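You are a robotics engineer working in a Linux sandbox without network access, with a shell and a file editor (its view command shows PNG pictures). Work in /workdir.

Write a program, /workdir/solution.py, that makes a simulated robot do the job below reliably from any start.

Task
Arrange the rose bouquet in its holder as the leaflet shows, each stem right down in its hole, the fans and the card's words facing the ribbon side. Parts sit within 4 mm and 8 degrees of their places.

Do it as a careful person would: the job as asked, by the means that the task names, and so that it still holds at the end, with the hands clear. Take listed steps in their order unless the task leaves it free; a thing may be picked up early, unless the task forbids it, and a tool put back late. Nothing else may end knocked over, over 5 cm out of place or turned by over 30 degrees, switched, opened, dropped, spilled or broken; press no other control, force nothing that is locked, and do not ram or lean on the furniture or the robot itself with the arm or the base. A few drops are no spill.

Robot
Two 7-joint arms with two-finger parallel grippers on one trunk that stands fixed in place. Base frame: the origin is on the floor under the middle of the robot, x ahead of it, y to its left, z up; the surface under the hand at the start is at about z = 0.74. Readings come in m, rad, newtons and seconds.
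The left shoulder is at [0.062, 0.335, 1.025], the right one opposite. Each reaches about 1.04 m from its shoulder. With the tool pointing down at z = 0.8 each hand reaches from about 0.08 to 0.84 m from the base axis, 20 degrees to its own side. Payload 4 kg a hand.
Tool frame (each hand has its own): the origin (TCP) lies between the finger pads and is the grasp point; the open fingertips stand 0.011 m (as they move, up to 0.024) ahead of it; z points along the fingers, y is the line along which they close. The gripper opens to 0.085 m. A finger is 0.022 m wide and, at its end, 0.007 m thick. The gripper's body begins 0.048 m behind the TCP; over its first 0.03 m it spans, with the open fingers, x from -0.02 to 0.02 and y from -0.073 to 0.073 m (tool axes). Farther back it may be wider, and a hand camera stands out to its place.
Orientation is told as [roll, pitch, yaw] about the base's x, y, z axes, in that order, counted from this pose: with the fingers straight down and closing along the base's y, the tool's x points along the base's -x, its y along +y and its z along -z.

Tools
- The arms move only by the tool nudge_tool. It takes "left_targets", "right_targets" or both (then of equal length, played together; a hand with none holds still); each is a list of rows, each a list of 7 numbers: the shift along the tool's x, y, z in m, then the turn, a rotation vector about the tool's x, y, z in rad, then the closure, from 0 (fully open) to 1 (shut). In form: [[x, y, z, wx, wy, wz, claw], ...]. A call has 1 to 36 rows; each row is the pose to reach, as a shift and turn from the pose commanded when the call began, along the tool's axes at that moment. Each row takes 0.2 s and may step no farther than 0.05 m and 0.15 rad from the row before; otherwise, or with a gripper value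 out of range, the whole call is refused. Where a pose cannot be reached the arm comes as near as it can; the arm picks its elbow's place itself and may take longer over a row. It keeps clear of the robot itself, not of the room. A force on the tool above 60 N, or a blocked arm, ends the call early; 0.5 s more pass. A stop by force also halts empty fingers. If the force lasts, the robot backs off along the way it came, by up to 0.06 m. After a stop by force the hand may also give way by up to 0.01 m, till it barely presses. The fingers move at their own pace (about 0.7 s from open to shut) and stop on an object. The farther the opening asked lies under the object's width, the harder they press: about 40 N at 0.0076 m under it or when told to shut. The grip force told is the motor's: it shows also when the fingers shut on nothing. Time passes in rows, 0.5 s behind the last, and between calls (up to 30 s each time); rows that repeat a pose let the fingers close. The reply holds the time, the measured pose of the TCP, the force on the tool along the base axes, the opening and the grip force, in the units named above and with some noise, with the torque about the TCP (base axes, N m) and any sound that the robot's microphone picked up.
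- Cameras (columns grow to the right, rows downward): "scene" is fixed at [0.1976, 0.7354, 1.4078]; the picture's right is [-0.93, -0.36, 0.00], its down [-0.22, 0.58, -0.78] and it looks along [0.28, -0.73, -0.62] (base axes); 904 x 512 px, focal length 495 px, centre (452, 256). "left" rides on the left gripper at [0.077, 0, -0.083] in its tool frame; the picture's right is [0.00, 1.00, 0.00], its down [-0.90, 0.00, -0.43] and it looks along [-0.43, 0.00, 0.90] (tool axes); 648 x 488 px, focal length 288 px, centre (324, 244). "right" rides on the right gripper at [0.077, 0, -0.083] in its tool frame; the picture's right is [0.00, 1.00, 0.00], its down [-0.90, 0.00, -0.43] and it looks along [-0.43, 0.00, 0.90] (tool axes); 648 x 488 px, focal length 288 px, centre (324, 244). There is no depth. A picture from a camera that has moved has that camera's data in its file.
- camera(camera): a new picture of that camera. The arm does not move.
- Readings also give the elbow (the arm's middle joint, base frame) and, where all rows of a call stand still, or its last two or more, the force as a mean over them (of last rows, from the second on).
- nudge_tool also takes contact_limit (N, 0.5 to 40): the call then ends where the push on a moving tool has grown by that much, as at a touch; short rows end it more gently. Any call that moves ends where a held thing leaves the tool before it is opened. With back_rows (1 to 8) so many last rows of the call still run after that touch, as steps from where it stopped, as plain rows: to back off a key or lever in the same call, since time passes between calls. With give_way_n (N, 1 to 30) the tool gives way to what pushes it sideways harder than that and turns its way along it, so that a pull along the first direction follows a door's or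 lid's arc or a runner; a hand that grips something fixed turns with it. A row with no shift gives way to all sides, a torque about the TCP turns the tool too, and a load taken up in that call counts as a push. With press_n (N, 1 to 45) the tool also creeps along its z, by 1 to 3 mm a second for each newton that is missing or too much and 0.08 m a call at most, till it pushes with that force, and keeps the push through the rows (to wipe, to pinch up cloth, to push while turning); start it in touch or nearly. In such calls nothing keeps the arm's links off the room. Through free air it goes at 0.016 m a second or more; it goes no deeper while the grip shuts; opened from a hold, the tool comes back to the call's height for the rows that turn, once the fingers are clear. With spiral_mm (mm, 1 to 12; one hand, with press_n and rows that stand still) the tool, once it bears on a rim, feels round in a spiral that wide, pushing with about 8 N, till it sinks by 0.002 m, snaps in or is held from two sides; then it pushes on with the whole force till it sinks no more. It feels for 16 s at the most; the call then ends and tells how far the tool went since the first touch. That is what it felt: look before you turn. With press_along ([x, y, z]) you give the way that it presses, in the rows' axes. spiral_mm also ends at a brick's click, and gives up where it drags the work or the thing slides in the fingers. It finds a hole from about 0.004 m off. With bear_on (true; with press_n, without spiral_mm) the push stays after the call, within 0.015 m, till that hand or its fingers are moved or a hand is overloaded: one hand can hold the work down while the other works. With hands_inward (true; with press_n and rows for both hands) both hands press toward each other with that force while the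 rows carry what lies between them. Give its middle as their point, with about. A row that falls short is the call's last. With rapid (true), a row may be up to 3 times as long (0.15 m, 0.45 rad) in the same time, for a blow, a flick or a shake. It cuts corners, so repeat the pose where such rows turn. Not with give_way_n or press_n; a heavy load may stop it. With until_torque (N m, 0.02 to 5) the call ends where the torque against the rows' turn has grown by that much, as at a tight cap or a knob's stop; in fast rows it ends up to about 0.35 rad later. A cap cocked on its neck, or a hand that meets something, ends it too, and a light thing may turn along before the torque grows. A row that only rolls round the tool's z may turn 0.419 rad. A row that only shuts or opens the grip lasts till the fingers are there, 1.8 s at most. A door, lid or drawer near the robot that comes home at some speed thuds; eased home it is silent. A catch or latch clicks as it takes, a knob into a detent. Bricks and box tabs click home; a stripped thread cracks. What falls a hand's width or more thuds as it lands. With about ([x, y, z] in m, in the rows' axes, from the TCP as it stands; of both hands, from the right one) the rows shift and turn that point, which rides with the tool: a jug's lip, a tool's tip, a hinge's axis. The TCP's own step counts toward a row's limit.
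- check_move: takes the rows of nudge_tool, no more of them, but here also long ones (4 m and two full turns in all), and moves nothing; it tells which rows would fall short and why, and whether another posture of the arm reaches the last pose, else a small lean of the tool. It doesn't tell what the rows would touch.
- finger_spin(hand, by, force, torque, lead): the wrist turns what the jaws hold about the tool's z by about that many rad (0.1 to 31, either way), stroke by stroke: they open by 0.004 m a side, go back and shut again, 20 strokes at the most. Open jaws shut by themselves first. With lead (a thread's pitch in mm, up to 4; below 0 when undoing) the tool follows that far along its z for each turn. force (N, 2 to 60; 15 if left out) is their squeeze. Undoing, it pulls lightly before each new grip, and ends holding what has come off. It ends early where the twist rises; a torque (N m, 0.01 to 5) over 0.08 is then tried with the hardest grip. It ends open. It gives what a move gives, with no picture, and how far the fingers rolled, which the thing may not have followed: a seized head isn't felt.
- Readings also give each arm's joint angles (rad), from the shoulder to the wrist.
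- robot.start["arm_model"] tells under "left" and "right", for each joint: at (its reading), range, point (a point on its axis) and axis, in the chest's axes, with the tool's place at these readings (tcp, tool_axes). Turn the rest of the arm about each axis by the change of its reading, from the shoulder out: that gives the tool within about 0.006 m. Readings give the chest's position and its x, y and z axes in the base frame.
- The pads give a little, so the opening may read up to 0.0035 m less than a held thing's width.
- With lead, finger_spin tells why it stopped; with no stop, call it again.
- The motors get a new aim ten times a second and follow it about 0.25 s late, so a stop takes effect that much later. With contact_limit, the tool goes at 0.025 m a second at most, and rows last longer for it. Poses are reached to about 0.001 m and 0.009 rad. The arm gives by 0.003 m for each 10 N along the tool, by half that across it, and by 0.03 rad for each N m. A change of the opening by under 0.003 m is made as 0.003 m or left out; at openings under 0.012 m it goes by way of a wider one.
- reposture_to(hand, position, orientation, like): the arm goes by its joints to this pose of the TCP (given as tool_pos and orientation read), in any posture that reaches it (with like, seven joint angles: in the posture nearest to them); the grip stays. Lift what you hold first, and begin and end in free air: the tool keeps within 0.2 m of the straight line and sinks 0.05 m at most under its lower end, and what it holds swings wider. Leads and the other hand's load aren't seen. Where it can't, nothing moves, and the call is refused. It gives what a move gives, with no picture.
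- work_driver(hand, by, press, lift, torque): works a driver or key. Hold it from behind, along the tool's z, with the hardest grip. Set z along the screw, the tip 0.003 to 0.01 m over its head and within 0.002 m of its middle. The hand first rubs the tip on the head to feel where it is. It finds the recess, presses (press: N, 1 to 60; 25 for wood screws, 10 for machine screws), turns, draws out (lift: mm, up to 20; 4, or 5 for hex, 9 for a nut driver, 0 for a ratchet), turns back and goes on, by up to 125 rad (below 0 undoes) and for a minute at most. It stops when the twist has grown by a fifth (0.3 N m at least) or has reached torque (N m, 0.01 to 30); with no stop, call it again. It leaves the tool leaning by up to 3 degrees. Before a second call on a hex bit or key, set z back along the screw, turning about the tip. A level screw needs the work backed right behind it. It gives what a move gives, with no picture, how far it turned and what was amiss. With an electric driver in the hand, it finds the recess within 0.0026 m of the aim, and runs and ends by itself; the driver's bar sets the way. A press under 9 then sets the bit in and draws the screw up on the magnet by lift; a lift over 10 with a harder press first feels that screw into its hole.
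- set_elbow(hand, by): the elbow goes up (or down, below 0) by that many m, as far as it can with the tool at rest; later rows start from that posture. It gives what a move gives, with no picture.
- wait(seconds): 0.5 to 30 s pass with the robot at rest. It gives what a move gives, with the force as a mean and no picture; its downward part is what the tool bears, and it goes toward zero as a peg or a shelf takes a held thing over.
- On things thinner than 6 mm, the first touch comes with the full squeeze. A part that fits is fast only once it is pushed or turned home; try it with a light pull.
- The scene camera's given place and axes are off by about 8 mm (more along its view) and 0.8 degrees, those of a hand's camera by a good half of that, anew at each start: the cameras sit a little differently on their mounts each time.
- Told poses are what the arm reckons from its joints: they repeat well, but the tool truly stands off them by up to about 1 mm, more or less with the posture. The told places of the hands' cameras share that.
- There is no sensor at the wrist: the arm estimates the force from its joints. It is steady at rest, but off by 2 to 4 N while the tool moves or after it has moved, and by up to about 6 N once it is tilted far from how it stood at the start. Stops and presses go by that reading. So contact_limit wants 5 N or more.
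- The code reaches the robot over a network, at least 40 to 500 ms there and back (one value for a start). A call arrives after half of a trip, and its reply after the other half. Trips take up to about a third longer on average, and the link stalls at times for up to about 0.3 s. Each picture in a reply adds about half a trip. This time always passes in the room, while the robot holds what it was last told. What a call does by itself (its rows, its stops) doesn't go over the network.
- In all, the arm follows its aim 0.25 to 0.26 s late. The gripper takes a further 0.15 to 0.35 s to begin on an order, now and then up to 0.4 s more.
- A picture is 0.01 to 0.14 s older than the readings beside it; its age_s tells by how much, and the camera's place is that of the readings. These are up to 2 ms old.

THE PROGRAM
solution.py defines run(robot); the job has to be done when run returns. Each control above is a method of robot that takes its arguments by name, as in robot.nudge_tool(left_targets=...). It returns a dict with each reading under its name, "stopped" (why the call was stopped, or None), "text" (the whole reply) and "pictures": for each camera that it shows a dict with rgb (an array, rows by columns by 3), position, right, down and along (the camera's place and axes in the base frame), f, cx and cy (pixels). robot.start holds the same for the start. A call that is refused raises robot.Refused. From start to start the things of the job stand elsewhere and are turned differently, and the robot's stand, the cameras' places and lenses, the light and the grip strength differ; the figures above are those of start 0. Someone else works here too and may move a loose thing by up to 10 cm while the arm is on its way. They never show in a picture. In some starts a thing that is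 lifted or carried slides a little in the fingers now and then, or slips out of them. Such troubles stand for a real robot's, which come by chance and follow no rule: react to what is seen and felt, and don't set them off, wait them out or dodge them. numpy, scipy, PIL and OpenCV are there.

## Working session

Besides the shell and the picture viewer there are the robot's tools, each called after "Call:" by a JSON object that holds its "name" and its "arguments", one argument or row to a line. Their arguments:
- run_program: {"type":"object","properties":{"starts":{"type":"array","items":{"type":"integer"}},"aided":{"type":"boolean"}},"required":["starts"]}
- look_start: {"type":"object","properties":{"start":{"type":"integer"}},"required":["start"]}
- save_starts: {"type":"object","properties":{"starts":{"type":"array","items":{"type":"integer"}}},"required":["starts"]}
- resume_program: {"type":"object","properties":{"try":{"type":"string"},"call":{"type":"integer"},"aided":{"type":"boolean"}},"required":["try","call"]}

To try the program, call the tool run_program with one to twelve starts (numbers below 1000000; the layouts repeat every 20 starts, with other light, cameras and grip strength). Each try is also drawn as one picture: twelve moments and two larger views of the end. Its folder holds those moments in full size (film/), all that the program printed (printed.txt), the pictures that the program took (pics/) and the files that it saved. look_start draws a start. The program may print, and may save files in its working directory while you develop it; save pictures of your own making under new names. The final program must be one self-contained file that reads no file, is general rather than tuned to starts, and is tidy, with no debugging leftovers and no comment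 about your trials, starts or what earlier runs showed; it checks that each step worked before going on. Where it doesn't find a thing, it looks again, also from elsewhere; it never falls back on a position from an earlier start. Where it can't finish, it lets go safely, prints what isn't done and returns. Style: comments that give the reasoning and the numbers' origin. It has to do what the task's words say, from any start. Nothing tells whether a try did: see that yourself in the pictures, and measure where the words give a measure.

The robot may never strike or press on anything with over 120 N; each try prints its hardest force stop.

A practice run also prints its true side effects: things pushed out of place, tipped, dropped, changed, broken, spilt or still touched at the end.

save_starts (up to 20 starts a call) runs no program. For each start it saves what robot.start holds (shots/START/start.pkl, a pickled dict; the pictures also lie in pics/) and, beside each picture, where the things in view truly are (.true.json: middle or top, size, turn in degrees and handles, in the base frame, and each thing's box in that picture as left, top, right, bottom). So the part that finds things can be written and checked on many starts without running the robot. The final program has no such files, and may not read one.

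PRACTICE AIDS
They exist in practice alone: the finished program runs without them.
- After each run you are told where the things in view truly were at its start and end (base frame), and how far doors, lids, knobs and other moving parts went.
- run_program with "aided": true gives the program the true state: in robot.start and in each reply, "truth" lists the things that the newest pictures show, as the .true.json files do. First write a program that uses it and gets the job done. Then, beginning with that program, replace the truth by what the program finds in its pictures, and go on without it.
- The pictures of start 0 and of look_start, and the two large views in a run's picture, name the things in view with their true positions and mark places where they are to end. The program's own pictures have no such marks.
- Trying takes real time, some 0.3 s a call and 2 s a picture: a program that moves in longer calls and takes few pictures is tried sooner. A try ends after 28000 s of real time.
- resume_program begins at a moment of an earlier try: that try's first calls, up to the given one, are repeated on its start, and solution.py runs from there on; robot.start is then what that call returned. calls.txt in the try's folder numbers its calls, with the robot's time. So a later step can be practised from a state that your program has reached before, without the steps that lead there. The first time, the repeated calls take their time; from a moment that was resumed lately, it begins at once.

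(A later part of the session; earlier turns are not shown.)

```bash
cd /workdir; cat src/h_plan.py
```

```text
# ----------------------------------------------------------------------------------------------
# Choosing the part, the arm and the grip
# ----------------------------------------------------------------------------------------------

APPROACH = 0.06       # the fingers come and go along their own line over this distance
HOVER = 0.03          # a part begins its way down this far over what stands round its place
EASY = 1.2            # a plan of this cost is taken without a search for a better one
GROPE = 0.004         # so much lower than it is seen, the ground under a lying part may be felt for
SLACKS = 0, 0.004, 0.009
DETOUR = 2.5          # the cost of laying a flower down and gripping it anew


@dataclass(eq=False)
class Visit:
    """The tool's pose at a thing, with the straight ways to it and away from it."""
    tool: np.ndarray
    way_in: np.ndarray     # from that pose to where the way in begins
    way_out: np.ndarray
    posture: np.ndarray    # where the way in begins
    opening: float
    cost: float


@dataclass(eq=False)
class Plan:
    arm: Arm
    part: Thing
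    grip: Grip
    pick: Visit
    slot: Slot             # None if the part is only to be laid down where it can be gripped better
    cost: float


def skin_gaps(skins, tools, solids, enough):
    return np.min([clearance(carry(tools, skin), solids, enough) for skin in skins], 0)


def assess(arm, tools, way_in, way_out, opening, solids):
    """What it costs to visit each of these poses, and the postures to begin with. Poses that are out
    of reach, or that leave too little room, cost infinitely much."""
    costs, postures = np.zeros(len(tools)), np.zeros((len(tools), 7))
    ways = [np.broadcast_to(way, (len(tools), 3)) for way in (way_in, way_out)]
    wrists = carry(tools, -0.31 * Z)
    chosen = np.flatnonzero((tools[:, 2, 2] < -0.15) & (length(wrists - arm.shoulder) < 0.74))
    near = [solid for solid in solids if len(chosen) and solid.distance(tools[chosen, :3, 3]).min() < 0.42]
    # The fingers need 1 mm and would like 6; the hand, farther from what was looked at, 5 and 15.
    for skins, least, ample in ((finger_skins(opening), 0.001, 0.006), (HAND_SKINS, 0.005, 0.015)):
        gaps = np.full(len(tools), ample)
        for shift in [0 * ways[0]] + [share * way for way in ways for share in (0.15, 0.4, 0.7, 1)]:
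            if len(chosen):
                gaps[chosen] = np.minimum(gaps[chosen], skin_gaps(skins, shifted(tools, shift)[chosen], near, ample))
                chosen = chosen[gaps[chosen] > least]
        costs += 1.5 * ((ample - gaps) / (ample - least)) ** 2
    if len(chosen):
        postures[chosen], reached = arm.solve(shifted(tools, ways[0])[chosen])
        chosen = chosen[reached]
    angles = postures.copy()
    for shift in (0 * ways[0], ways[1]):
        if len(chosen):
            ends, reached = arm.converge(shifted(tools, shift)[chosen], angles[chosen], 10)
            room = clearance(arm.link_points(ends), solids, 0.1) - LINK_RADIUS
            sound = reached & (room > 0.01) & (np.abs(ends - angles[chosen]).max(1) < 0.7)
            angles[chosen] = ends
            # A wrist that is nearly straight, or an elbow, makes the joints race in a straight move.
            costs[chosen] += ramp(np.abs(ends[:, 5]), 0.5, 0.15) + 0.3 * ramp(ends[:, 3], 0.7, 0.4)
            chosen = chosen[sound]
    costs += 0.1 * np.abs(postures[:, 4]) + 0.03 * np.abs(postures[:, 6]) + 0.5 * (postures[:, 5] < 0)
    return np.where(np.isin(np.arange(len(tools)), chosen), costs, np.inf), postures


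def best_visits(arm, grips, tools, way_in, way_out, openings, solids, surcharge=0.0):
    """The best visit with each grip, of its row of tool poses. A way of None leads along the fingers."""
    visits = {}
    ways = [-APPROACH * tools[..., :3, 2] if way is None else np.broadcast_to(way, tools.shape[:2] + (3,))
            for way in (way_in, way_out)]
    for opening in sorted(set(openings)):
        rows = np.flatnonzero(np.equal(openings, opening))
        costs, postures = assess(arm, tools[rows].reshape(-1, 4, 4), *(way[rows].reshape(-1, 3) for way in ways), opening, solids)
        costs = costs.reshape(len(rows), -1) + np.broadcast_to(surcharge, tools.shape[:2])[rows]
        for row, cost, posture in zip(rows, costs, postures.reshape(len(rows), -1, 7)):
            best = np.argmin(cost)
            if np.isfinite(cost[best]):
                visits[grips[row]] = Visit(tools[row, best], ways[0][row, best], ways[1][row, best], posture[best], opening, cost[best])
    return visits


def way_up(part, firm, yielding):
    """The shift that takes the part out from among its neighbours, and a cost for brushing them. From
    under something it is drawn out along its own length."""
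    if part.standing or part.kind in STRIPS:
        return 0.07 * Z, 0.0
    shifts = 0.07 * unit([Z + lean * heading(azimuth) for lean in (0, 0.5, 1) for azimuth in np.arange(8) * np.pi / 4])
    shifts = np.vstack([shifts, np.outer([-0.1, 0.1], unit(part.axis * [1, 1, 0])) + 0.015 * Z])
    skin = np.vstack([solid.skin(0.006) for solid in part.solids()])
    points = skin + shifts[:, None, None] * np.linspace(0.15, 1, 12)[:, None, None]
    firm = [solid.grown(0.004) for solid in firm if solid.distance(skin).min() > -0.004 and solid.skin(1)[:, 2].max() > BOARD + 0.03]
    onward = points[:, -1:] + np.outer(np.linspace(0, 0.1, 12), Z)[:, None]
    costs = (100 * (0.003 - clearance(points, yielding, 0.003)).mean(1) + 4 * length(shifts[:, :2])
             - 500 * (clearance(points, firm, 0) + clearance(onward, firm, 0)).mean(1))
    return shifts[np.argmin(costs)], costs.min()


class Planner:
    def __init__(self, cell):
        self.cell, self.scene = cell, cell.scene
        self.failures = []     # tool poses at which a pick came to nothing
        self.slack = 0.0       # by how much the hand may nudge other parts aside; the other margins shrink with it

    def obstacles(self, part=None):
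        """The solids round a part: the firm ones, and those that yield, since they lie loose or have play in their holes."""
        others = [other for other in self.scene.parts() if other is not part and other.kind not in STRIPS]
        return self.scene.solids(part, *others), [solid.grown(-self.slack) for other in others for solid in other.solids()]

    def picks(self, arm, part, grips):
        firm, yielding = self.obstacles(part)
        lift, brush = way_up(part, firm, yielding)
        if not part.standing and part.kind not in STRIPS:
            # The fingers may go down until they feel what the part lies on, which may not be known.
            firm = [solid.at(pose(-GROPE * Z)) if solid.skin(1)[:, 2].max() < BOARD + 0.001 else solid for solid in firm]
            lowest = min(solid.skin(0.01)[:, 2].min() for solid in part.solids())
            firm.append(Solid.rod(0.03, [*part.middle[:2], TABLE - 0.01], [*part.middle[:2], lowest - GROPE]))
            firm = [solid.grown(-self.slack / 3) if solid.skin(1)[:, 2].max() > BOARD else solid for solid in firm]
        solids = firm + yielding
        tools = part.place @ spun(np.array(part.kind.turns)) @ np.array([grip.place for grip in grips])[:, None]
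        surcharge = np.full(tools.shape[:2], brush)
        for failure in self.failures:
            alike = np.einsum("...ij,ij->...", tools[..., :3, 1:3], failure[:3, 1:3]) / 2
            surcharge += ramp(alike, 0.85, 1) * (length(tools[..., :3, 3] - failure[:3, 3]) < 0.015)
        return best_visits(arm, grips, tools, None, lift, [grip.opening - 0.4 * self.slack for grip in grips], solids, surcharge)

    def seats(self, arm, slot, grips, holds):
        """Visits to a slot, for the part held in these ways."""
        goal, solids = self.scene.goal(slot), sum(self.obstacles(), [])
        turns = np.arange(12) * np.pi / 6 if slot.in_rack else np.array(slot.kind.turns)
        tools = goal @ spun(turns) @ inverse(np.array(holds))[:, None]
        if slot.depth:        # a stem that is held low down is let go before it is home
            fingers = carry(tools, lattice([-0.011, 0.011], 0, fingertip(0)))[..., 2].min(-1, keepdims=True)
            tools = shifted(tools, np.maximum(goal[2, 3] + slot.depth + 0.004 - fingers, 0) * Z)
        lowest = goal[2, 3] - (0 if slot.depth else slot.kind.size)
        tops = [part.place[2, 3] + part.kind.size for part in self.scene.parts()
                if part.kind in ROSES and part.standing and length(part.middle - goal[:3, 3]) < 0.2]
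        rise = max(tops + [TABLE + 0.075, lowest + slot.depth]) + HOVER - lowest
        return best_visits(arm, grips, tools, rise * Z, None, [grip.release for grip in grips], solids)

    def seat(self, arm, slot):
        """The visit to a slot with the load as it is held, or None."""
        for self.slack in SLACKS:
            visit = self.seats(arm, slot, [arm.grip], [arm.hold]).get(arm.grip)
            if visit:
                break
        self.slack = 0.0
        return visit

    def nearer_first(self, point, arms=None):
        return sorted(arms or (self.cell.left, self.cell.right), key=lambda arm: length(arm.shoulder - point))

    def direct(self, parts, slots, arms=None):
        """The best way to take one of the parts straight to one of the slots, or None."""
        best, seats = None, {}
        for part in parts:
            for arm in self.nearer_first(part.middle, arms):
                if best and best.cost < EASY or not slots:
                    return best
                grips = [grip for grip in part.kind.grips if grip.final or slots[0].in_rack]
                picks = self.picks(arm, part, grips)
                for slot in slots:
                    if not picks or slot.kind is not part.kind:
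                        continue
                    if (arm, slot) not in seats:
                        seats[arm, slot] = self.seats(arm, slot, grips, [inverse(grip.place) for grip in grips])
                    for grip in picks.keys() & seats[arm, slot].keys():
                        # A row is best filled from its middle, so that one side is always free.
                        cost = grip.cost + picks[grip].cost + seats[arm, slot][grip].cost + 5 * abs(slot.mouth[0])
                        if not best or cost < best.cost:
                            best = Plan(arm, part, grip, picks[grip], slot, cost)
        return best

    def beds(self, arm, kind, grip, hold, near):
        """Visits that put a part down on the open table, each with the pose that it then lies in."""
        table, holder = self.scene.table, self.scene.holder
        spots = carry(table.place, lattice(np.arange(0.11, 0.6, 0.03), np.arange(0.16, 1.4, 0.03), 0))
        things = self.scene.solids(table) + table.solids()[1:] + [Solid.rod(0.17, *carry(holder.place, np.outer([0, 0.1], Z)))]
        rooms = clearance(spots[:, None] + 0.06 * Z, things, 0.15)
        costs = length(spots - near) + 2 * np.abs(length((spots - arm.shoulder)[:, :2]) - 0.5) - 8 * rooms
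        solids, skins = self.scene.solids(), [solid.skin(0.02) for solid in kind.solids]
        for _ in range(5):
            spot = spots[np.argmin(costs)]
            costs[length(spots - spot) < 0.08] = np.inf
            place = pose(spot) @ spun(np.arctan2(*(arm.shoulder - spot)[1::-1]))
            releases, rests = (place @ np.array([getattr(bed, name) for bed in kind.beds]) for name in ("release", "rest"))
            gaps = skin_gaps(skins, rests, things, 0.04)
            surcharge = [bed.cost for bed in kind.beds] + np.where(gaps > 0.01, 2 * ramp(gaps, 0.04, 0.01), np.inf)
            tools = shifted(releases[:, None] @ spun(np.array(kind.turns)) @ inverse(hold), 0.002 * Z)
            visits = best_visits(arm, range(len(tools)), tools, 0.05 * Z, None, [grip.release] * len(tools), solids, surcharge[:, None])
            for number in sorted(visits, key=lambda number: visits[number].cost)[:3]:
                yield visits[number], Thing(kind, rests[number])

    def bed(self, arm, near):
        """The best of these for the load: one from which it can go straight to its slot."""
        kind, best = arm.load.kind, (np.inf, None, None)
        slots = [slot for slot in self.scene.open_slots() if slot.kind is kind]
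        for visit, part in self.beds(arm, kind, arm.grip, arm.hold, near):
            onward = self.direct([part], [slot for slot in slots if slot.step == slots[0].step])
            best = min(best, (visit.cost + (onward.cost if onward else 10), visit, part), key=lambda option: option[0])
            if best[0] < DETOUR + 1:
                break
        return best[1:]

    def detour(self, part, arms):
        """The best way to move a part to where it can be gripped better, or is out of the way; or None."""
        if part.kind in SHEETS:
            plan = self.direct([part], self.scene.parking(part), arms)
            return plan and replace(plan, cost=plan.cost + DETOUR * (1 + part.laid))
        plans = [Plan(arm, part, grip, pick, None, grip.cost + pick.cost + DETOUR * (1 + part.laid) + 2 * rank)
                 for rank, arm in enumerate(self.nearer_first(part.middle - 0.1 * Y, arms))
                 for grip, pick in self.picks(arm, part, part.kind.grips).items()]
        best = None
        # A flower that is held from its top can't be laid flat.
        for plan in sorted(plans, key=lambda plan: plan.cost + 2 * (part.kind not in STRIPS and abs(plan.grip.place[2, 2]) > 0.8))[:8]:
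            if not best or plan.cost < best.cost - 0.5:
                visit, _ = next(self.beds(plan.arm, part.kind, plan.grip, inverse(plan.grip.place), part.middle), (None, None))
                if visit and (not best or plan.cost + visit.cost < best.cost):
                    best = replace(plan, cost=plan.cost + visit.cost)
        return best

    def choose(self, parts, slots, arms=None):
        """The next move toward filling one of the slots with one of the parts, or None."""
        def gap(other):
            return clearance(np.vstack([solid.skin(0.02) for part in parts for solid in part.solids()])[None], other.solids(), 1)[0]

        plan = None
        for self.slack in SLACKS if parts else ():
            plan = self.direct(sorted(parts, key=lambda part: not part.standing), slots, arms)
            if not plan or plan.cost > DETOUR + 1:
                detours = [self.detour(part, arms) for part in parts]
                plan = min(filter(None, [plan] + detours), key=lambda plan: plan.cost, default=None)
            if not plan:
                # None of them can be gripped, so what is nearest to them is taken away.
                others = [other for other in self.scene.loose if other not in parts and other.laid < 2 and gap(other) < 0.08]
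                plan = next(filter(None, (self.detour(other, arms) for other in sorted(others, key=gap))), None)
            if plan:
                break
        self.slack = 0.0
        return plan

    def station(self, arm, watcher, raised):
        """Where to show the load to the other hand's camera, with nothing between them: four tool poses
        a quarter turn apart, the posture for the first of them, and the watcher's posture."""
        kind, side, solids = arm.load.kind, np.sign(arm.shoulder[1]), self.scene.solids()
        load = np.vstack([solid.skin(0.02) for solid in arm.load.solids(arm.hold)])
        swept = [Solid.rod(length(load[:, :2]).max() + 0.02, 0, load[:, 2].max()), Solid.rod(0.09, -0.08, 0.02), Solid.rod(0.125, -0.17, -0.08)]
        swept_skin = np.vstack([solid.skin(0.03) for solid in swept])
        # Well in from the table's edge, which a part that slips out should not roll over.
        ahead = max(self.scene.table.place[0, 3] + 0.13, 0.38) + np.arange(0, 0.13, 0.04)
        raised += 0.06 * (kind is FAN)      # its pale stick must not be seen against the table
        heights = TABLE + 0.13 + raised + load[:, 2].max() + np.arange(0, 0.16, 0.025)
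        spots = pose(lattice(ahead, side * np.arange(0.1, 0.45, 0.05), heights), TOOL_AT_REST)
        spots = spots[clearance(carry(spots, swept_skin), solids, 0.03) > 0.02]
        costs = 3 * spots[:, 2, 3] + length(spots[:, :2, 3] - [0.46, 0.22 * side])
        for spot in spots[np.argsort(costs)[::9][:20]]:
            tip, target = (carry(spot, carry(arm.hold, along * Z)[2] * Z) for along in (0, min(kind.bare / 2, 0.04)))
            azimuth = np.arctan2(*(watcher.shoulder + 0.2 * X - target)[1::-1])
            blocked = solids + [solid.at(spot) for solid in swept + HAND_SOLIDS[-1:]]
            lookout = self.cell.viewpoint(watcher, target, azimuth, 2 * DEG, 0.25, blocked)
            if lookout is None:
                continue
            # Seen end on, a slanting stem would hide behind its head: it is shown at 45 degrees to the sight line.
            eye = carry(watcher.forward(lookout)[0][0], CAMERA_PLACE)
            sight = unit((eye - target) * [1, 1, 0])
            wide = length(arm.hold[:2, 3]) + 0.03
            stems = tip + lattice(np.linspace(-wide, wide, 7), 0, [-0.015, 0.01, 0.04]) @ frame(Z, np.cross(Z, sight)).T
            if any(solid.grown(0.005).hides(eye, stems).any() for solid in solids):
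                continue
            places = shifted(spot, np.outer([-0.024, -0.008, 0.008, 0.024], np.cross(Z, sight)))
            postures = arm.converge(places, self.cell.resting_posture(arm), 30)[0]
            postures[:, 6] = np.sign(arm.angles[6] or 1) * np.array([3, 1, -1, -3]) * np.pi / 4
            facing = arm.forward(postures[0])[0][0, :3, 0]
            offset = np.arctan2(np.cross(sight, facing)[2], sight @ facing) % (np.pi / 2) - np.pi / 4
            postures[:, 6] += np.clip(offset, -0.4, 0.4) * -np.sign(arm.forward(postures[0])[2][0, 6, 2])
            tools = arm.forward(postures)[0]
            if (length(tools[:, :3, 3] - places[:, :3, 3]) < 0.002).all():
                return tools, postures[0], lookout
        raise Setback(f"no place to look at the {kind.name} in the hand")
```

```bash
cd /workdir; cat src/i_hands.py src/j_job.py
```

```text
# ----------------------------------------------------------------------------------------------
# Handling one part
# ----------------------------------------------------------------------------------------------

HOME = 0.005           # a part that is stopped this near the bottom has reached it
BEYOND = 0.008         # one that ends this far past the bottom has missed its place
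GIVE = 0.012           # the arm and the pads give by so much before a touch is felt
ENTERED = 0.013        # a stem that is this deep is in its hole, and not just in the rim
CREEP = 0.0012         # per row: a stop comes 0.25 s late, and each further mm pushes with 3 N more


def ring(radius, count):
    return [radius * heading(2 * np.pi * n / count) for n in range(count)]


class Hands:
    def __init__(self, cell, planner):
        self.cell, self.scene, self.planner = cell, cell.scene, planner

    def check_load(self, arm):
        if not arm.holds_something():
            raise Surprise(f"the {arm.load.kind.name} is no longer in the {arm.side} hand")

    def feel(self, arm, goal, last=0.012):
        """Goes straight to a pose, slowly over the last stretch, and stops at a touch. Returns how far short it ends."""
        way = arm.tool[:3, 3] - goal[:3, 3]
        stopped = length(way) > last + 0.002 and arm.glide(shifted(goal, last * unit(way)), 0.004, contact_limit=TOUCH)
        stopped = stopped or arm.glide(goal, 1.5 * CREEP, contact_limit=TOUCH)
        return length(arm.tool[:3, 3] - goal[:3, 3]) if stopped else 0.0

    def pick(self, plan):
        arm, part, grip, visit = plan.arm, plan.part, plan.grip, plan.pick
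        arm.set_opening(visit.opening)
        self.cell.begin(arm, visit)
        arm.glide(shifted(visit.tool, visit.way_in))
        present = self.scene.still_there(part, self.cell.snap(arm))
        part.score = 0         # whatever happens from here on may shift it
        if not present:
            raise Setback(f"the {part.kind.name} is no longer where it was seen")
        short, fault = self.feel(arm, visit.tool), "the fingers met something on their way to"
        if short < GROPE + 0.001:
            arm.glide(shifted(arm.tool, unit(visit.way_in) * 0.001 * (short > 0)))
            arm.set_opening(0)
            # Foam gives by half, and so do the leaves of a sprig.
            held = arm.holds_something() and 0.35 * grip.width < arm.width < grip.width + 0.004
            fault = None if held else f"the fingers shut to {arm.width * 1000:.0f} mm on"
        if fault:
            arm.set_opening(visit.opening)
            arm.glide(shifted(arm.tool, visit.way_in), 0.01)
            self.planner.failures.append(visit.tool)
            raise Setback(f"{fault} the {part.kind.name}")
        self.scene.loose.remove(part)
        arm.load, arm.grip, arm.hold = part, grip, inverse(grip.place)
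        arm.glide(shifted(arm.tool, visit.way_out), 0.005)
        self.check_load(arm)

    def gauge_strip(self, arm):
        view = self.cell.snap(arm)
        view.told = inverse(arm.tool) @ view.told
        found = find_held_strip(view, arm.load.kind, inverse(arm.grip.place))
        if not found.certain:
            raise Setback(f"the holes of the {arm.load.kind.name} are not to be seen in the hand")
        arm.hold = found.place

    def gauge_stem(self, arm, raised):
        """Measures how the stem sits in the fingers.

        The other hand's camera stands still while the wrist spins in quarter turns, so its own error
        cancels. The hand steps aside each time: the stem is what differs between the pictures.
        """
        kind, watcher = arm.load.kind, self.cell.other(arm)
        tools, posture, lookout = self.planner.station(arm, watcher, raised)
        self.cell.travel(arm, posture)
        self.cell.travel(watcher, lookout, make_way=False)
        views = []
        for tool in tools:
            arm.glide(tool)
            self.check_load(arm)
            view = self.cell.snap(watcher)
            view.told = inverse(arm.tool) @ view.told
            views.append(view)
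        contrast = 0.27 if kind is FAN else 0.45      # a fan's stick is of pale wood
        found = Survey(views, change_evidence(views, contrast)).find_held(kind, arm.hold, arm.grip)
        if not found.certain:
            raise Setback(f"the stem of the {kind.name} is not to be seen in the hand")
        arm.hold = found.place

    def let_go(self, arm, visit):
        part, arm.load = arm.load, None
        arm.set_opening(visit.opening)
        arm.glide(shifted(arm.tool, visit.way_out), 0.006)
        return part

    def sink(self, arm, slot, down):
        """Lowers the load from just over its slot. Returns how far short of the bottom it is held up."""
        depth = slot.depth or STRIP_DEPTHS[slot.kind]
        touched = (arm.glide(shifted(down, (depth - 0.012) * Z), CREEP, contact_limit=TOUCH)
                   or arm.glide(shifted(down, -(BEYOND + GIVE) * Z), 1.5 * CREEP, contact_limit=TOUCH + 1))
        if touched and HOME < (arm.tool - down)[2, 3] < slot.depth - ENTERED:      # it rubs in its hole
            touched = arm.glide(shifted(down, -(BEYOND + GIVE) * Z), CREEP, contact_limit=2 * TOUCH)
        self.check_load(arm)
        return (arm.tool - down)[2, 3] if touched else -np.inf

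    def seat(self, arm, slot, visit):
        """Sets the load into its slot. Where it meets the rim, it is lifted and tried a little aside:
        sliding it over the foam would turn it in the fingers."""
        base = self.scene.base(slot)
        self.cell.begin(arm, visit)
        self.check_load(arm)
        if self.scene.follow(Survey([self.cell.snap(arm)]), base):
            raise Setback(f"the {base.kind.name} is no longer where it was seen")
        place = pose(self.scene.goal(slot)[:3, 3], (visit.tool @ arm.hold)[:3, :3])
        over = ((slot.depth or STRIP_DEPTHS[slot.kind]) + 0.007) * Z
        for number, aside in enumerate([0 * Z] + (ring(0.0025, 6) + ring(0.0045, 5) if slot.depth else ring(0.0015, 4))):
            if not slot.depth:
                self.gauge_strip(arm)
            down = shifted(place @ inverse(arm.hold), aside)
            if not number and self.feel(arm, shifted(down, over), 0) > 0.005:
                break
            arm.glide(shifted(down, over))
            short = self.sink(arm, slot, down)
            # A stem that is well in its hole is let go: pulled out again, it could lift the foam with it.
            if -BEYOND < short < max(HOME, slot.depth - ENTERED):
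                arm.glide(shifted(arm.tool, 0.001 * Z))
                return replace(self.let_go(arm, visit), place=place, standing=True, score=1.0)
            arm.glide(shifted(arm.tool, (over - (arm.tool - down)[:3, 3]) * Z), 0.004)
            if short < 0:
                break
        arm.glide(shifted(visit.tool, visit.way_in), 0.005)
        raise Setback(f"the {slot.name} did not go down")

    def lay_down(self, arm, near):
        visit, lying = self.planner.bed(arm, near)
        if not visit:
            raise Setback(f"no place to lay the {arm.load.kind.name} down")
        self.cell.begin(arm, visit)
        self.check_load(arm)
        self.feel(arm, shifted(visit.tool, -0.002 * Z), 0.02)
        return replace(lying, laid=self.let_go(arm, visit).laid)


# ----------------------------------------------------------------------------------------------
# The job
# ----------------------------------------------------------------------------------------------

MOST_SETBACKS = 40
MOST_ATTEMPTS = 3      # at a slot, with one grip
# Where the right and the left camera aim in a survey: first at the middles of the table's halves,
# then, while something is missing, toward its near, far and left parts.
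SURVEY_AIMS = [[(0.49, -0.28), (0.46, 0.24)], [(0.40, -0.12), (0.44, 0.46)], [(0.58, -0.36), (0.56, 0.10)]]


@dataclass
class Errand:
    """What is to become of the part in the hand."""
    slot: Slot
    origin: np.ndarray
    attempts: int = 0


class Job:
    def __init__(self, robot):
        self.cell = Cell(robot)
        self.scene, self.planner = self.cell.scene, Planner(self.cell)
        self.hands = Hands(self.cell, self.planner)
        self.arms = self.cell.right, self.cell.left
        self.surveys = 0
        self.survey_due = True
        self.errand = None
        self.measured = None       # the arm that has measured the holder or the rack since it was last touched, and which

    def loaded(self):
        return next((arm for arm in self.arms if arm.load), None)

    def survey_table(self):
        """Pictures of the whole table, from other sides each time, until all parts are accounted for."""
        for aims in SURVEY_AIMS:
            views, phase = [], 0.2 + 0.4 * self.surveys
            self.surveys += 1
            for arm, aim in zip(self.arms, aims):
                own = self.cell.look(arm, overview(np.r_[aim, TABLE + 0.04], phase))
                if not self.scene.holder:
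                    calibrate(arm, own)
                    balance(arm, own)
                views += own
            self.scene.find_furniture(views)
            self.scene.take_stock(self.scene.survey(views), list(self.scene.loose))
            if not self.scene.missing():
                break
        self.survey_due, self.measured = False, None

    def inspect(self, arm, slot, slope=73 * DEG, count=3):
        """Measures a slot with the camera of the arm that will fill it, and checks what is in the holder."""
        base = self.scene.base(slot)
        for _ in range(3):
            target = carry(base.place, slot.mouth * (1 if slot.in_rack else [0.6, 0.5, 1]))
            survey = Survey(self.cell.look(arm, self.cell.round_about(arm, target, slope, 0.24, count)))
            if not self.scene.follow(survey, base):
                break
        self.measured = arm, base
        if slot.in_rack:
            self.scene.put(base, survey.by_empty_holes(base.place))
            return
        seen = self.scene.measure_holes(survey)
        for filled in self.scene.slots:
            if filled.part and self.scene.check_slot(survey, filled, seen) is False:
                self.scene.loose.append(replace(filled.part, score=0))
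                filled.part = None
                raise Surprise(f"the {filled.name} is not to be seen in its place")

    def look_closely(self, arm, part):
        """Returns the parts that this look has found, or found again."""
        count, slope = (3, 62 * DEG) if part.standing else (4, 60 * DEG)
        target = part.middle if part.standing else carry(part.place, part.kind.middle * 0.7)
        views = self.cell.look(arm, self.cell.round_about(arm, target, slope, 0.25, count))
        survey = self.scene.survey(views)
        if length(self.scene.rack.middle - target) < 0.2:
            self.scene.follow(survey, self.scene.rack)
        self.scene.take_stock(survey, [other for other in self.scene.loose if length(other.middle - part.middle) < 0.12])
        return [other for other in self.scene.loose if other.certain and length(other.middle - part.middle) < 0.12]

    def next_plan(self):
        """A plan whose part, and whose slot, the acting arm has just seen for itself; None if all slots are filled."""
        seen, plan = {}, None
        for _ in range(10):
            slots = [slot for slot in self.scene.open_slots() if slot.step == self.scene.open_slots()[0].step]
            if not slots:
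                return None
            parts = [part for part in self.scene.loose if any(slot.kind is part.kind for slot in slots)]
            doubted = next((part for part in parts if not part.certain and part not in seen), None)
            if doubted:
                arm = self.planner.nearer_first(doubted.middle)[0]
                seen |= {doubted: None} | dict.fromkeys(self.look_closely(arm, doubted), arm)
                continue
            parts = [part for part in parts if part.certain]
            # The arm that has looked keeps the task, unless its look has shown that to be much harder.
            again = plan and self.planner.choose([part for part in parts if seen.get(part) is plan.arm] or parts, slots, [plan.arm])
            plan = again if again and again.cost < plan.cost + 1.5 else self.planner.choose(parts, slots)
            if not plan:
                raise Surprise(f"no part for the {slots[0].name} " + ("can be gripped" if parts else "is to be seen"))
            if plan.slot and self.measured != (plan.arm, self.scene.base(plan.slot)):
                self.inspect(plan.arm, plan.slot)
            elif seen.get(plan.part) is plan.arm:
                return plan
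            seen |= dict.fromkeys(self.look_closely(plan.arm, plan.part), plan.arm)
        raise Surprise("the parts don't look the same from one look to the next")

    def take_next(self):
        plan = self.next_plan()
        if plan:
            self.errand = Errand(plan.slot, plan.part.middle)
            self.hands.pick(plan)

    def deliver(self, arm):
        """Brings the load to its slot. If that keeps failing it is put aside, to be gripped anew."""
        errand, kind = self.errand, arm.load.kind
        self.hands.check_load(arm)
        if errand.slot and errand.attempts >= MOST_ATTEMPTS:
            holes = self.scene.parking(arm.load) if kind in SHEETS and not errand.slot.in_rack else []
            errand.slot, errand.attempts = next((hole for hole in holes if self.planner.seat(arm, hole)), None), 0
        errand.attempts += 1
        slot = errand.slot
        if not slot:
            part = self.hands.lay_down(arm, errand.origin)
        else:
            if self.measured != (arm, self.scene.base(slot)):
                self.inspect(arm, slot)
            if not slot.depth:
                self.hands.gauge_strip(arm)
            elif arm.grip.final:
                self.hands.gauge_stem(arm, 0.04 * (errand.attempts - 1))
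            visit = self.planner.seat(arm, slot)
            if not visit:
                errand.attempts = MOST_ATTEMPTS
                raise Setback(f"the {slot.name} can't be set in as it is held")
            self.measured = None
            part = self.hands.seat(arm, slot, visit)
        if slot in self.scene.slots:
            slot.part = part
        else:
            self.scene.loose.append(replace(part, laid=part.laid + 1))

    def step(self):
        """Does the next thing that is due. Returns False once a last look has found all parts in their slots."""
        if self.loaded():
            self.deliver(self.loaded())
        elif self.survey_due:
            self.survey_table()
        elif self.scene.open_slots():
            self.take_next()
        else:
            self.inspect(self.planner.nearer_first(self.scene.holder.middle)[0], self.scene.slots[1], 58 * DEG, 4)
            return False
        return True

    def take_note(self, setback):
        print(f"Setback: {setback}")
        self.survey_due |= isinstance(setback, Surprise)
        if self.loaded() and not self.loaded().holds_something():
            self.loaded().load, self.survey_due = None, True

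    def finish(self):
        """Puts down what is still held, draws both arms back and tells what is left."""
        for arm in self.arms:
            try:
                if arm.load:
                    self.scene.loose.append(self.hands.lay_down(arm, self.errand.origin))
                self.cell.rest(arm)
            except Setback as setback:
                self.take_note(setback)
        for slot in self.scene.open_slots():
            print(f"Not done: the {slot.name}")

    def do(self):
        for _ in range(MOST_SETBACKS):
            try:
                if not self.surveys:
                    self.cell.unfold()
                while self.step():
                    pass
                break
            except Setback as setback:
                self.take_note(setback)
        self.finish()


def run(robot):
    Job(robot).do()
```

```bash
cd /workdir; sed -n 1,300p src/e_survey.py
```

```text
# ----------------------------------------------------------------------------------------------
# Finding the things in a set of pictures
# ----------------------------------------------------------------------------------------------

WOOD_TINT = np.array([0.18, -0.28])      # the table's log(red / green) and log(blue / green) in white light
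NEUTRAL = 128                            # evidence is kept in bytes, from 0 (against) to 255 (for)
STEM_AXES = np.array([frame(way) for way in sphere(1500)])      # 5 degrees apart


def ramp(values, zero, one):
    return np.clip((values - zero) / (one - zero), 0, 1)


def tints(view):
    """log(red / green), log(blue / green) and the brightness: the first two don't change in a shadow."""
    light = cv2.GaussianBlur(view.rgb.astype(np.float32), (0, 0), 0.7) + 4
    red, green, blue = cv2.split(np.log(light))
    return red - green - view.arm.cast[0], blue - green - view.arm.cast[1], light.max(2)


def balance(arm, views):
    """Finds the camera's colour cast from the table, which fills most of each picture."""
    arm.cast, found = np.zeros(2, np.float32), []
    for view in views:
        red, blue, bright = (part[:280] for part in tints(view))
        wood = (red > 0.05) & (red < 0.45) & (blue < -0.13) & (blue > -0.7) & (bright > 100) & (bright < 245)
        if wood.sum() > 5000:
            found.append([np.median(red[wood]), np.median(blue[wood])])
    if found:
        arm.cast = (np.median(found, 0) - WOOD_TINT).astype(np.float32)


def cover(view, solids, margin):
    """The pixels that the solids cover, and a margin round them."""
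    mask, to_camera = np.zeros(view.rgb.shape[:2], np.uint8), inverse(view.place)
    for solid in solids:
        points = solid.skin(max(solid.half.min() * 0.7, solid.half.max() / 6) if solid.is_round else 0.06)
        points = points[carry(to_camera, points)[:, 2] > 0.02]
        if len(points) > 2:
            cv2.fillConvexPoly(mask, cv2.convexHull(np.round(view.project(points)).astype(np.int32)), 1)
    return cv2.dilate(mask, np.ones((2 * margin + 1,) * 2, np.uint8)) > 0


def crimson_share(red, blue, bright):
    return ramp(red, 0.3, 0.5) * ramp(blue, -0.4, -0.25) * ramp(bright, 14, 30)


def colour_evidence(view):
    """For each colour a map of what each pixel says about a thing of that colour being in line with it.

    Bare wood speaks against it. Another colour does so only weakly, since that may be a thing in front,
    and green hardly at all, since every rose is partly behind its own leaves.
    """
    red, blue, bright = tints(view)
    lit = ramp(bright, 14, 30)
    pale = ramp(np.abs(red - 0.03), 0.13, 0.08) * ramp(blue, -0.19, -0.11) * ramp(bright, 30, 50)
    green = ramp(red, 0.06, -0.16) * ramp(blue, -0.1, -0.2) * lit
    shares = {
        "green": green,
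        "sage": green * ramp(blue, -0.52, -0.36),
        "red": ramp(red, 0.8, 1.4) * lit,
        "crimson": crimson_share(red, blue, bright),
        "pink": ramp(blue - 0.15 * red, -0.12, 0) * ramp(red, 0.06, 0.16) * ramp(red, 1.1, 0.8) * ramp(bright, 35, 55),
        "white": pale,
        "gold": ramp(blue + red, -0.22, -0.5) * ramp(red, -0.08, 0.02) * lit,
    }
    wood = ramp(red, 0, 0.1) * ramp(red, 0.55, 0.4) * ramp(blue, -0.1, -0.17) * ramp(bright, 25, 45)
    against = np.maximum(wood, 0.3 - 0.22 * green)
    maps = {colour: share - (1 - share) * against for colour, share in shares.items()}
    maps["wood"] = 2 * ramp(blue - red, -0.26, -0.36) * wood - np.maximum(wood, ramp(blue - red, -0.36, -0.26))
    pine = np.log(bright) - 2 * blue             # the rails are lighter and yellower than their board
    maps["pine"] = wood * np.clip(3 * (pine - cv2.blur(pine * wood, (45, 45)) / (cv2.blur(wood, (45, 45)) + 1e-3)), -1, 1)
    hidden = cover(view, view.robot_parts, 7)
    return {colour: (NEUTRAL + 127 * layer * ~hidden).astype(np.uint8) for colour, layer in maps.items()}


def change_evidence(views, contrast):
    """For pictures from a camera that stood still: maps of what is in one of them and not in most others.
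    What is crimson is kept apart, since the narrow end of a fan's leaf would pass for its stick."""
    logs = np.log(np.array([cv2.GaussianBlur(view.rgb, (0, 0), 0.6) for view in views], np.float32) + 12)
    changes = logs - np.median(logs, 0)
    changes -= np.median(changes[:, ::8, ::8], (1, 2), keepdims=True)      # the exposure may differ
    leaves = [crimson_share(*tints(view)) for view in views]
    return [{"change": (255 * ramp(change / contrast, 0.22, 1) * (1 - leaf)).astype(np.uint8), "crimson": (255 * leaf).astype(np.uint8)}
            for change, leaf in zip(length(changes), leaves)]


class Survey:
    """Pictures of one state of the table. A thing is where its marks meet their colours in all of them."""

    def __init__(self, views, maps=None, firm=()):
        self.views = views
        self.firm = list(firm)      # the solids that a flower may lie on, and can't lie in
        self.maps = maps or [colour_evidence(view) for view in views]
        self.blurred = {}
        self.random = np.random.default_rng(0)

    def of(self, thing, solids):
        """The part of the survey that has a free sight of the thing past these solids."""
        chosen = [n for n, view in enumerate(self.views) if view.sees(thing.middle, solids)]
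        return Survey([self.views[n] for n in chosen], [self.maps[n] for n in chosen], self.firm)

    def draft(self):
        """A copy, in which things can be explained away for the time being."""
        return Survey(self.views, [{colour: layer.copy() for colour, layer in maps.items()} for maps in self.maps], self.firm)

    def confine(self, table):
        """Leaves only what is seen against the table: walls and floor are as pale as a white rose."""
        top = Solid.box((0.004, TABLE_DEPTH - 0.01), (0.01, TABLE_WIDTH - 0.01), (0, 0.001)).at(table.place)
        self.blurred = {}
        for view, maps in zip(self.views, self.maps):
            beyond = ~cover(view, [top], 0)
            for layer in maps.values():
                layer[beyond] = NEUTRAL

    def explain(self, solids, colours, margin=2, hides_wood=False):
        """Takes what a known thing shows out of the evidence, so that nothing else is built on it."""
        self.blurred = {}
        for view, maps in zip(self.views, self.maps):
            mask = np.flatnonzero(cover(view, solids, margin))
            for colour, layer in maps.items():
                part = layer.ravel()[mask]
                known = NEUTRAL if colour in colours else np.maximum(part, NEUTRAL)
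                layer.ravel()[mask] = known if hides_wood else np.where(part < 50, part, known)

    def explain_leaflet(self, leaflet):
        self.explain([picture.at(leaflet.place) for picture in LEAFLET_PRINT], LEAFLET.colours, 2, True)
        self.explain(leaflet.solids(), {"white"}, 3, True)

    def sample(self, colour, blur, points):
        """The evidence of each view at the points (two leading axes), from -1 to 1. In a coarse search,
        with much blur, votes against count little: they would drown thin things."""
        lowest = 100 if blur >= 2 and colour not in ("wood", "pine") else 0
        points, votes = points.astype(np.float32), np.full((len(self.views),) + points.shape[:2], NEUTRAL, np.uint8)
        probes = points.reshape(-1, 3)[::points.size // 300 + 1]
        for number, view in enumerate(self.views):
            if view.shows(probes).any():
                key = number, colour, blur
                if key not in self.blurred:
                    self.blurred[key] = cv2.GaussianBlur(np.maximum(self.maps[number][colour], lowest), (0, 0), blur)
                votes[number] = cv2.remap(self.blurred[key], view.project(points), None, cv2.INTER_LINEAR, borderValue=NEUTRAL)
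        return (votes.astype(np.float32) - NEUTRAL) / 127

    def votes(self, mark, blur, places):
        """What each view says of each point of a mark, at each pose. A flat mark seen edge on tells nothing."""
        votes = self.sample(mark.colour, blur, carry(places, mark.points))
        if mark.flat:
            sights = unit(np.array([view.eye for view in self.views])[:, None] - carry(places, mark.points.mean(0)))
            votes *= ramp(np.abs((sights * places[:, :3, 1]).sum(-1, keepdims=True)), 0.08, 0.35)
        return votes

    def rate(self, marks, blur, places):
        """How well each pose suits a thing with these marks: the sum of the views' votes."""
        return np.concatenate([sum(mark.weight * self.votes(mark, blur, part).mean(2).sum(0) for mark in marks)
                               for part in np.array_split(places, len(places) // 1500 + 1)]) / sum(abs(mark.weight) for mark in marks)

    def agreement(self, marks, place):
        """How far the pixels that say anything about the thing are for it, from -1 to 1."""
        votes = [mark.weight * self.votes(mark, 0.3, place[None]) for mark in marks]
        said = sum(np.abs(vote).mean((1, 2)).sum() + 0.3 * abs(mark.weight) for mark, vote in zip(marks, votes))
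        return float(sum(vote.mean((1, 2)).sum() for vote in votes) / said)

    def verdict(self, kind, marks, place):
        """The score of a thing. That of a part on a stem is told by its top, for which the stem can vouch
        if the top is half hidden."""
        if not kind.bare:
            return self.agreement(marks, place)
        top = self.agreement(marks[:1], place)
        stem = ramp(self.agreement(marks[1:], place), 0.6, 0.85) if marks[1:] else 0
        return max(top, min(2 * top + 0.4 * stem, self.agreement(marks[:2], place)))

    def refine(self, kind, place, shift, twist, marks=None, about=None):
        """Climbs from a pose to the best one near by. `shift` and `twist` are the first steps along
        and about the base's axes; a zero keeps that freedom fixed."""
        marks, about = marks or kind.marks, kind.middle if about is None else about
        spread = np.diag(np.r_[np.ones(3) * shift, np.ones(3) * twist])
        ground = [solid for solid in self.firm if kind.bare and solid.distance(carry(place, kind.middle)) < 0.04]
        for blur in [2.5] * 4 + [1] * 7:
            steps = self.random.normal(size=(100, 6)) @ spread
            steps[0] = 0
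            pivot = carry(place, about)
            places = pose(pivot + steps[:, :3], turn(steps[:, 3:])) @ shifted(place, -pivot)
            sunk = -clearance(carry(places, marks[0].points[::2]), ground, 0)
            best = steps[np.argsort(self.rate(marks, blur, places) - 300 * sunk)[-12:]]
            step = best.mean(0)
            place = pose(pivot + step[:3], turn(step[3:])) @ shifted(place, -pivot)
            sizes, ways = np.linalg.eigh(0.35 * spread.T @ spread + 0.65 * best.T @ best / len(best))
            spread = (ways * np.sqrt(np.maximum(sizes, 0))).T
        return Thing(kind, place, self.verdict(kind, marks, place))

    def best_of(self, fits, marks=None):
        fits = [fit for fit in fits if fit]
        if not fits:
            return None
        ratings = self.rate(marks or fits[0].kind.marks, 1, np.array([fit.place for fit in fits]))
        # What is seen often gathers many votes even if it only half fits, so the score counts too.
        return fits[np.argmax([max(rating, 0.01) * fit.score * abs(fit.score) for rating, fit in zip(ratings, fits)])]

    def peaks(self, colour, heights, blur, apart, count):
        """The points within the arms' reach where most pictures agree on a colour."""
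        points = lattice(np.arange(0.2, 0.88, 0.007), np.arange(-0.8, 0.72, 0.007), heights)
        strength = np.concatenate([self.sample(colour, blur, part[None]).sum(0)[0]
                                   for part in np.array_split(points, len(points) // 20000 + 1)])
        points, strength, found = points[strength > 0], strength[strength > 0], []
        while len(points) and len(found) < count:
            found.append(points[np.argmax(strength)])
            keep = length(points - found[-1]) > apart
            points, strength = points[keep], strength[keep]
        return np.reshape(found, (-1, 3))

    def find_level(self, kind, spots, yaws, blur, tries=4):
        """The best fit of a thing that stands level, from a search over these spots and turns."""
        if not len(spots):
            return None
        places = pose(spots[:, None], turn(np.outer(yaws, Z))).reshape(-1, 4, 4)
        coarse = [replace(mark, points=mark.points[::len(mark.points) // 20 + 1]) for mark in kind.marks]
        ratings, fits = self.rate(coarse, blur, places), []
        for _ in range(tries):
            best = places[np.argmax(ratings)]
            fits.append(self.refine(kind, best, [0.006, 0.006, 0], [0, 0, 0.05]))
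            ratings[(length(places[:, :3, 3] - best[:3, 3]) < 0.03) & (places[:, :3, 0] @ best[:3, 0] > 0.9)] = -np.inf
        return self.best_of(fits)

    def stood(self, thing, holes):
        """The thing fitted anew with its tip in the hole under it, or None if it can't be standing in one."""
        gaps = length((holes + thing.kind.middle - thing.middle) * [1, 1, thing.kind in ROSES])
        if gaps.min() > 0.022:
            return None
        kind, place = thing.kind, pose(holes[np.argmin(gaps)], frame(Z, thing.place[:3, 0]))
        # Against green foam a stem tells nothing, and no hole has more than 8 degrees of play.
        fit = self.refine(kind, place, 0, [0.03, 0.03, 0.05], kind.marks[:1] if kind in ROSES else None, 0 * Z)
        place = fit.place if fit.axis[2] > np.cos(8 * DEG) else place
        return Thing(kind, place, self.verdict(kind, kind.marks, place), standing=True)

    def oddness(self, kind, places, heads):
        """What speaks against each pose of a flower, in votes: a stem that runs through a firm thing or
        through one of these heads, and less, one whose lower half rests on nothing."""
        stems = carry(places, np.outer(np.linspace(0, kind.size - 0.035, 9), Z))
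        through = sum(length(stems - head).min(1) < 0.014 for head in heads)
        return (10 * ramp(clearance(stems, self.firm, 0), -0.004, -0.010) + 5 * through
                + len(self.views) / 12 * ramp(clearance(stems[:, :6], self.firm, 0.03), 0.012, 0.028))

    def pointing(self, thing, marks, heads, known=()):
        """A flower whose middle is known, fitted in the likeliest of its directions, or a known one. Next
        to a thin stem the first search is coarse, so several of its results are followed up."""
        kind, starts = thing.kind, list(known)
        places = pose(thing.middle - STEM_AXES @ kind.middle, STEM_AXES)
        ratings = self.rate(marks, 2, places) - self.oddness(kind, places, heads)
        for _ in range(4):
            starts.append(places[np.argmax(ratings)])
            ratings[STEM_AXES[:, :, 2] @ starts[-1][:3, 2] > np.cos(11 * DEG)] = -np.inf
        fits = [self.refine(kind, place, 0.002, 0.04) for place in starts]
        places = np.array([fit.place for fit in fits])
        merits = self.rate(kind.marks, 0.7, places) - self.oddness(kind, places, heads)
        return fits[np.argmax(merits)], merits.max()

    def slide(self, thing):
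        """The best pose along the thing's own axis, with either end first."""
        flips = [thing.place, thing.place @ pose(thing.kind.size * Z, turn(np.pi * X))]
        places = np.vstack([flip @ pose(np.outer(np.arange(-0.09, 0.09, 0.003), Z)) for flip in flips])
        return places[np.argmax(self.rate(thing.kind.marks, 1.5, places))]

    def refit(self, thing, heads=()):
        """A part that is known roughly, fitted anew."""
        kind = thing.kind
        if thing.standing:
            return self.stood(replace(thing, place=pose(thing.place[:3, 3], frame(Z, thing.place[:3, 0]))), thing.place[None, :3, 3])
        fit = self.refine(kind, thing.place, 0.003, 0.04)
        if kind in ROSES:
            return self.pointing(fit, kind.marks[1:3], heads, [thing.place])[0]
        return self.best_of([fit, self.refine(kind, self.slide(fit), 0.002, 0.02)]) if kind is EUCALYPTUS else fit

    # ---- the single things; each finder returns its best guess, and the score tells how good it is

    def find_table(self):
        spots = lattice(np.arange(0.1, 0.42, 0.01), np.arange(-1, -0.55, 0.01), TABLE)
        return self.find_level(TABLE_TOP, spots, np.arange(-6, 7, 2) * DEG, 4)

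    def find_leaflet(self):
        spots = lattice(np.arange(0.45, 0.9, 0.012), np.arange(-0.3, 0.3, 0.03), TABLE)
        return self.find_level(LEAFLET, spots, np.arange(-40, 41, 4) * DEG, 4)

    def find_rack(self):
        spots = lattice(np.arange(0.3, 0.7, 0.009), np.arange(-0.52, -0.05, 0.02), TABLE)
        rack = self.find_level(RACK, spots, np.arange(-24, 25, 4) * DEG, 3)
        return replace(rack, place=self.by_empty_holes(rack.place))

    def by_empty_holes(self, rack):
        """The rack's pose, shifted so that its holes meet the dark dots on the level of its rails."""
        spots = np.vstack([view.on_level(dark_dots(view), BOARD + RACK_DEPTH) for view in self.views])
        offsets = ((carry(inverse(rack), spots)[:, None] - RACK_HOLES) * [1, 1, 0]).reshape(-1, 3)
        offsets = offsets[(np.abs(offsets) < [0.006, 0.02, 1]).all(1)]
        alike = max(length(offsets[:, None] - offsets) < 0.002, key=sum, default=[])
        return rack @ pose(offsets[alike].mean(0)) if sum(alike) >= 3 else rack

    def find_holder(self):
        spots = self.peaks("crimson", TABLE + 0.02, 22, 0.03, 10)
        spots = (spots[:, None] * [1, 1, 0] + lattice([-0.01, 0.01], [-0.01, 0.01], TABLE)).reshape(-1, 3)
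```

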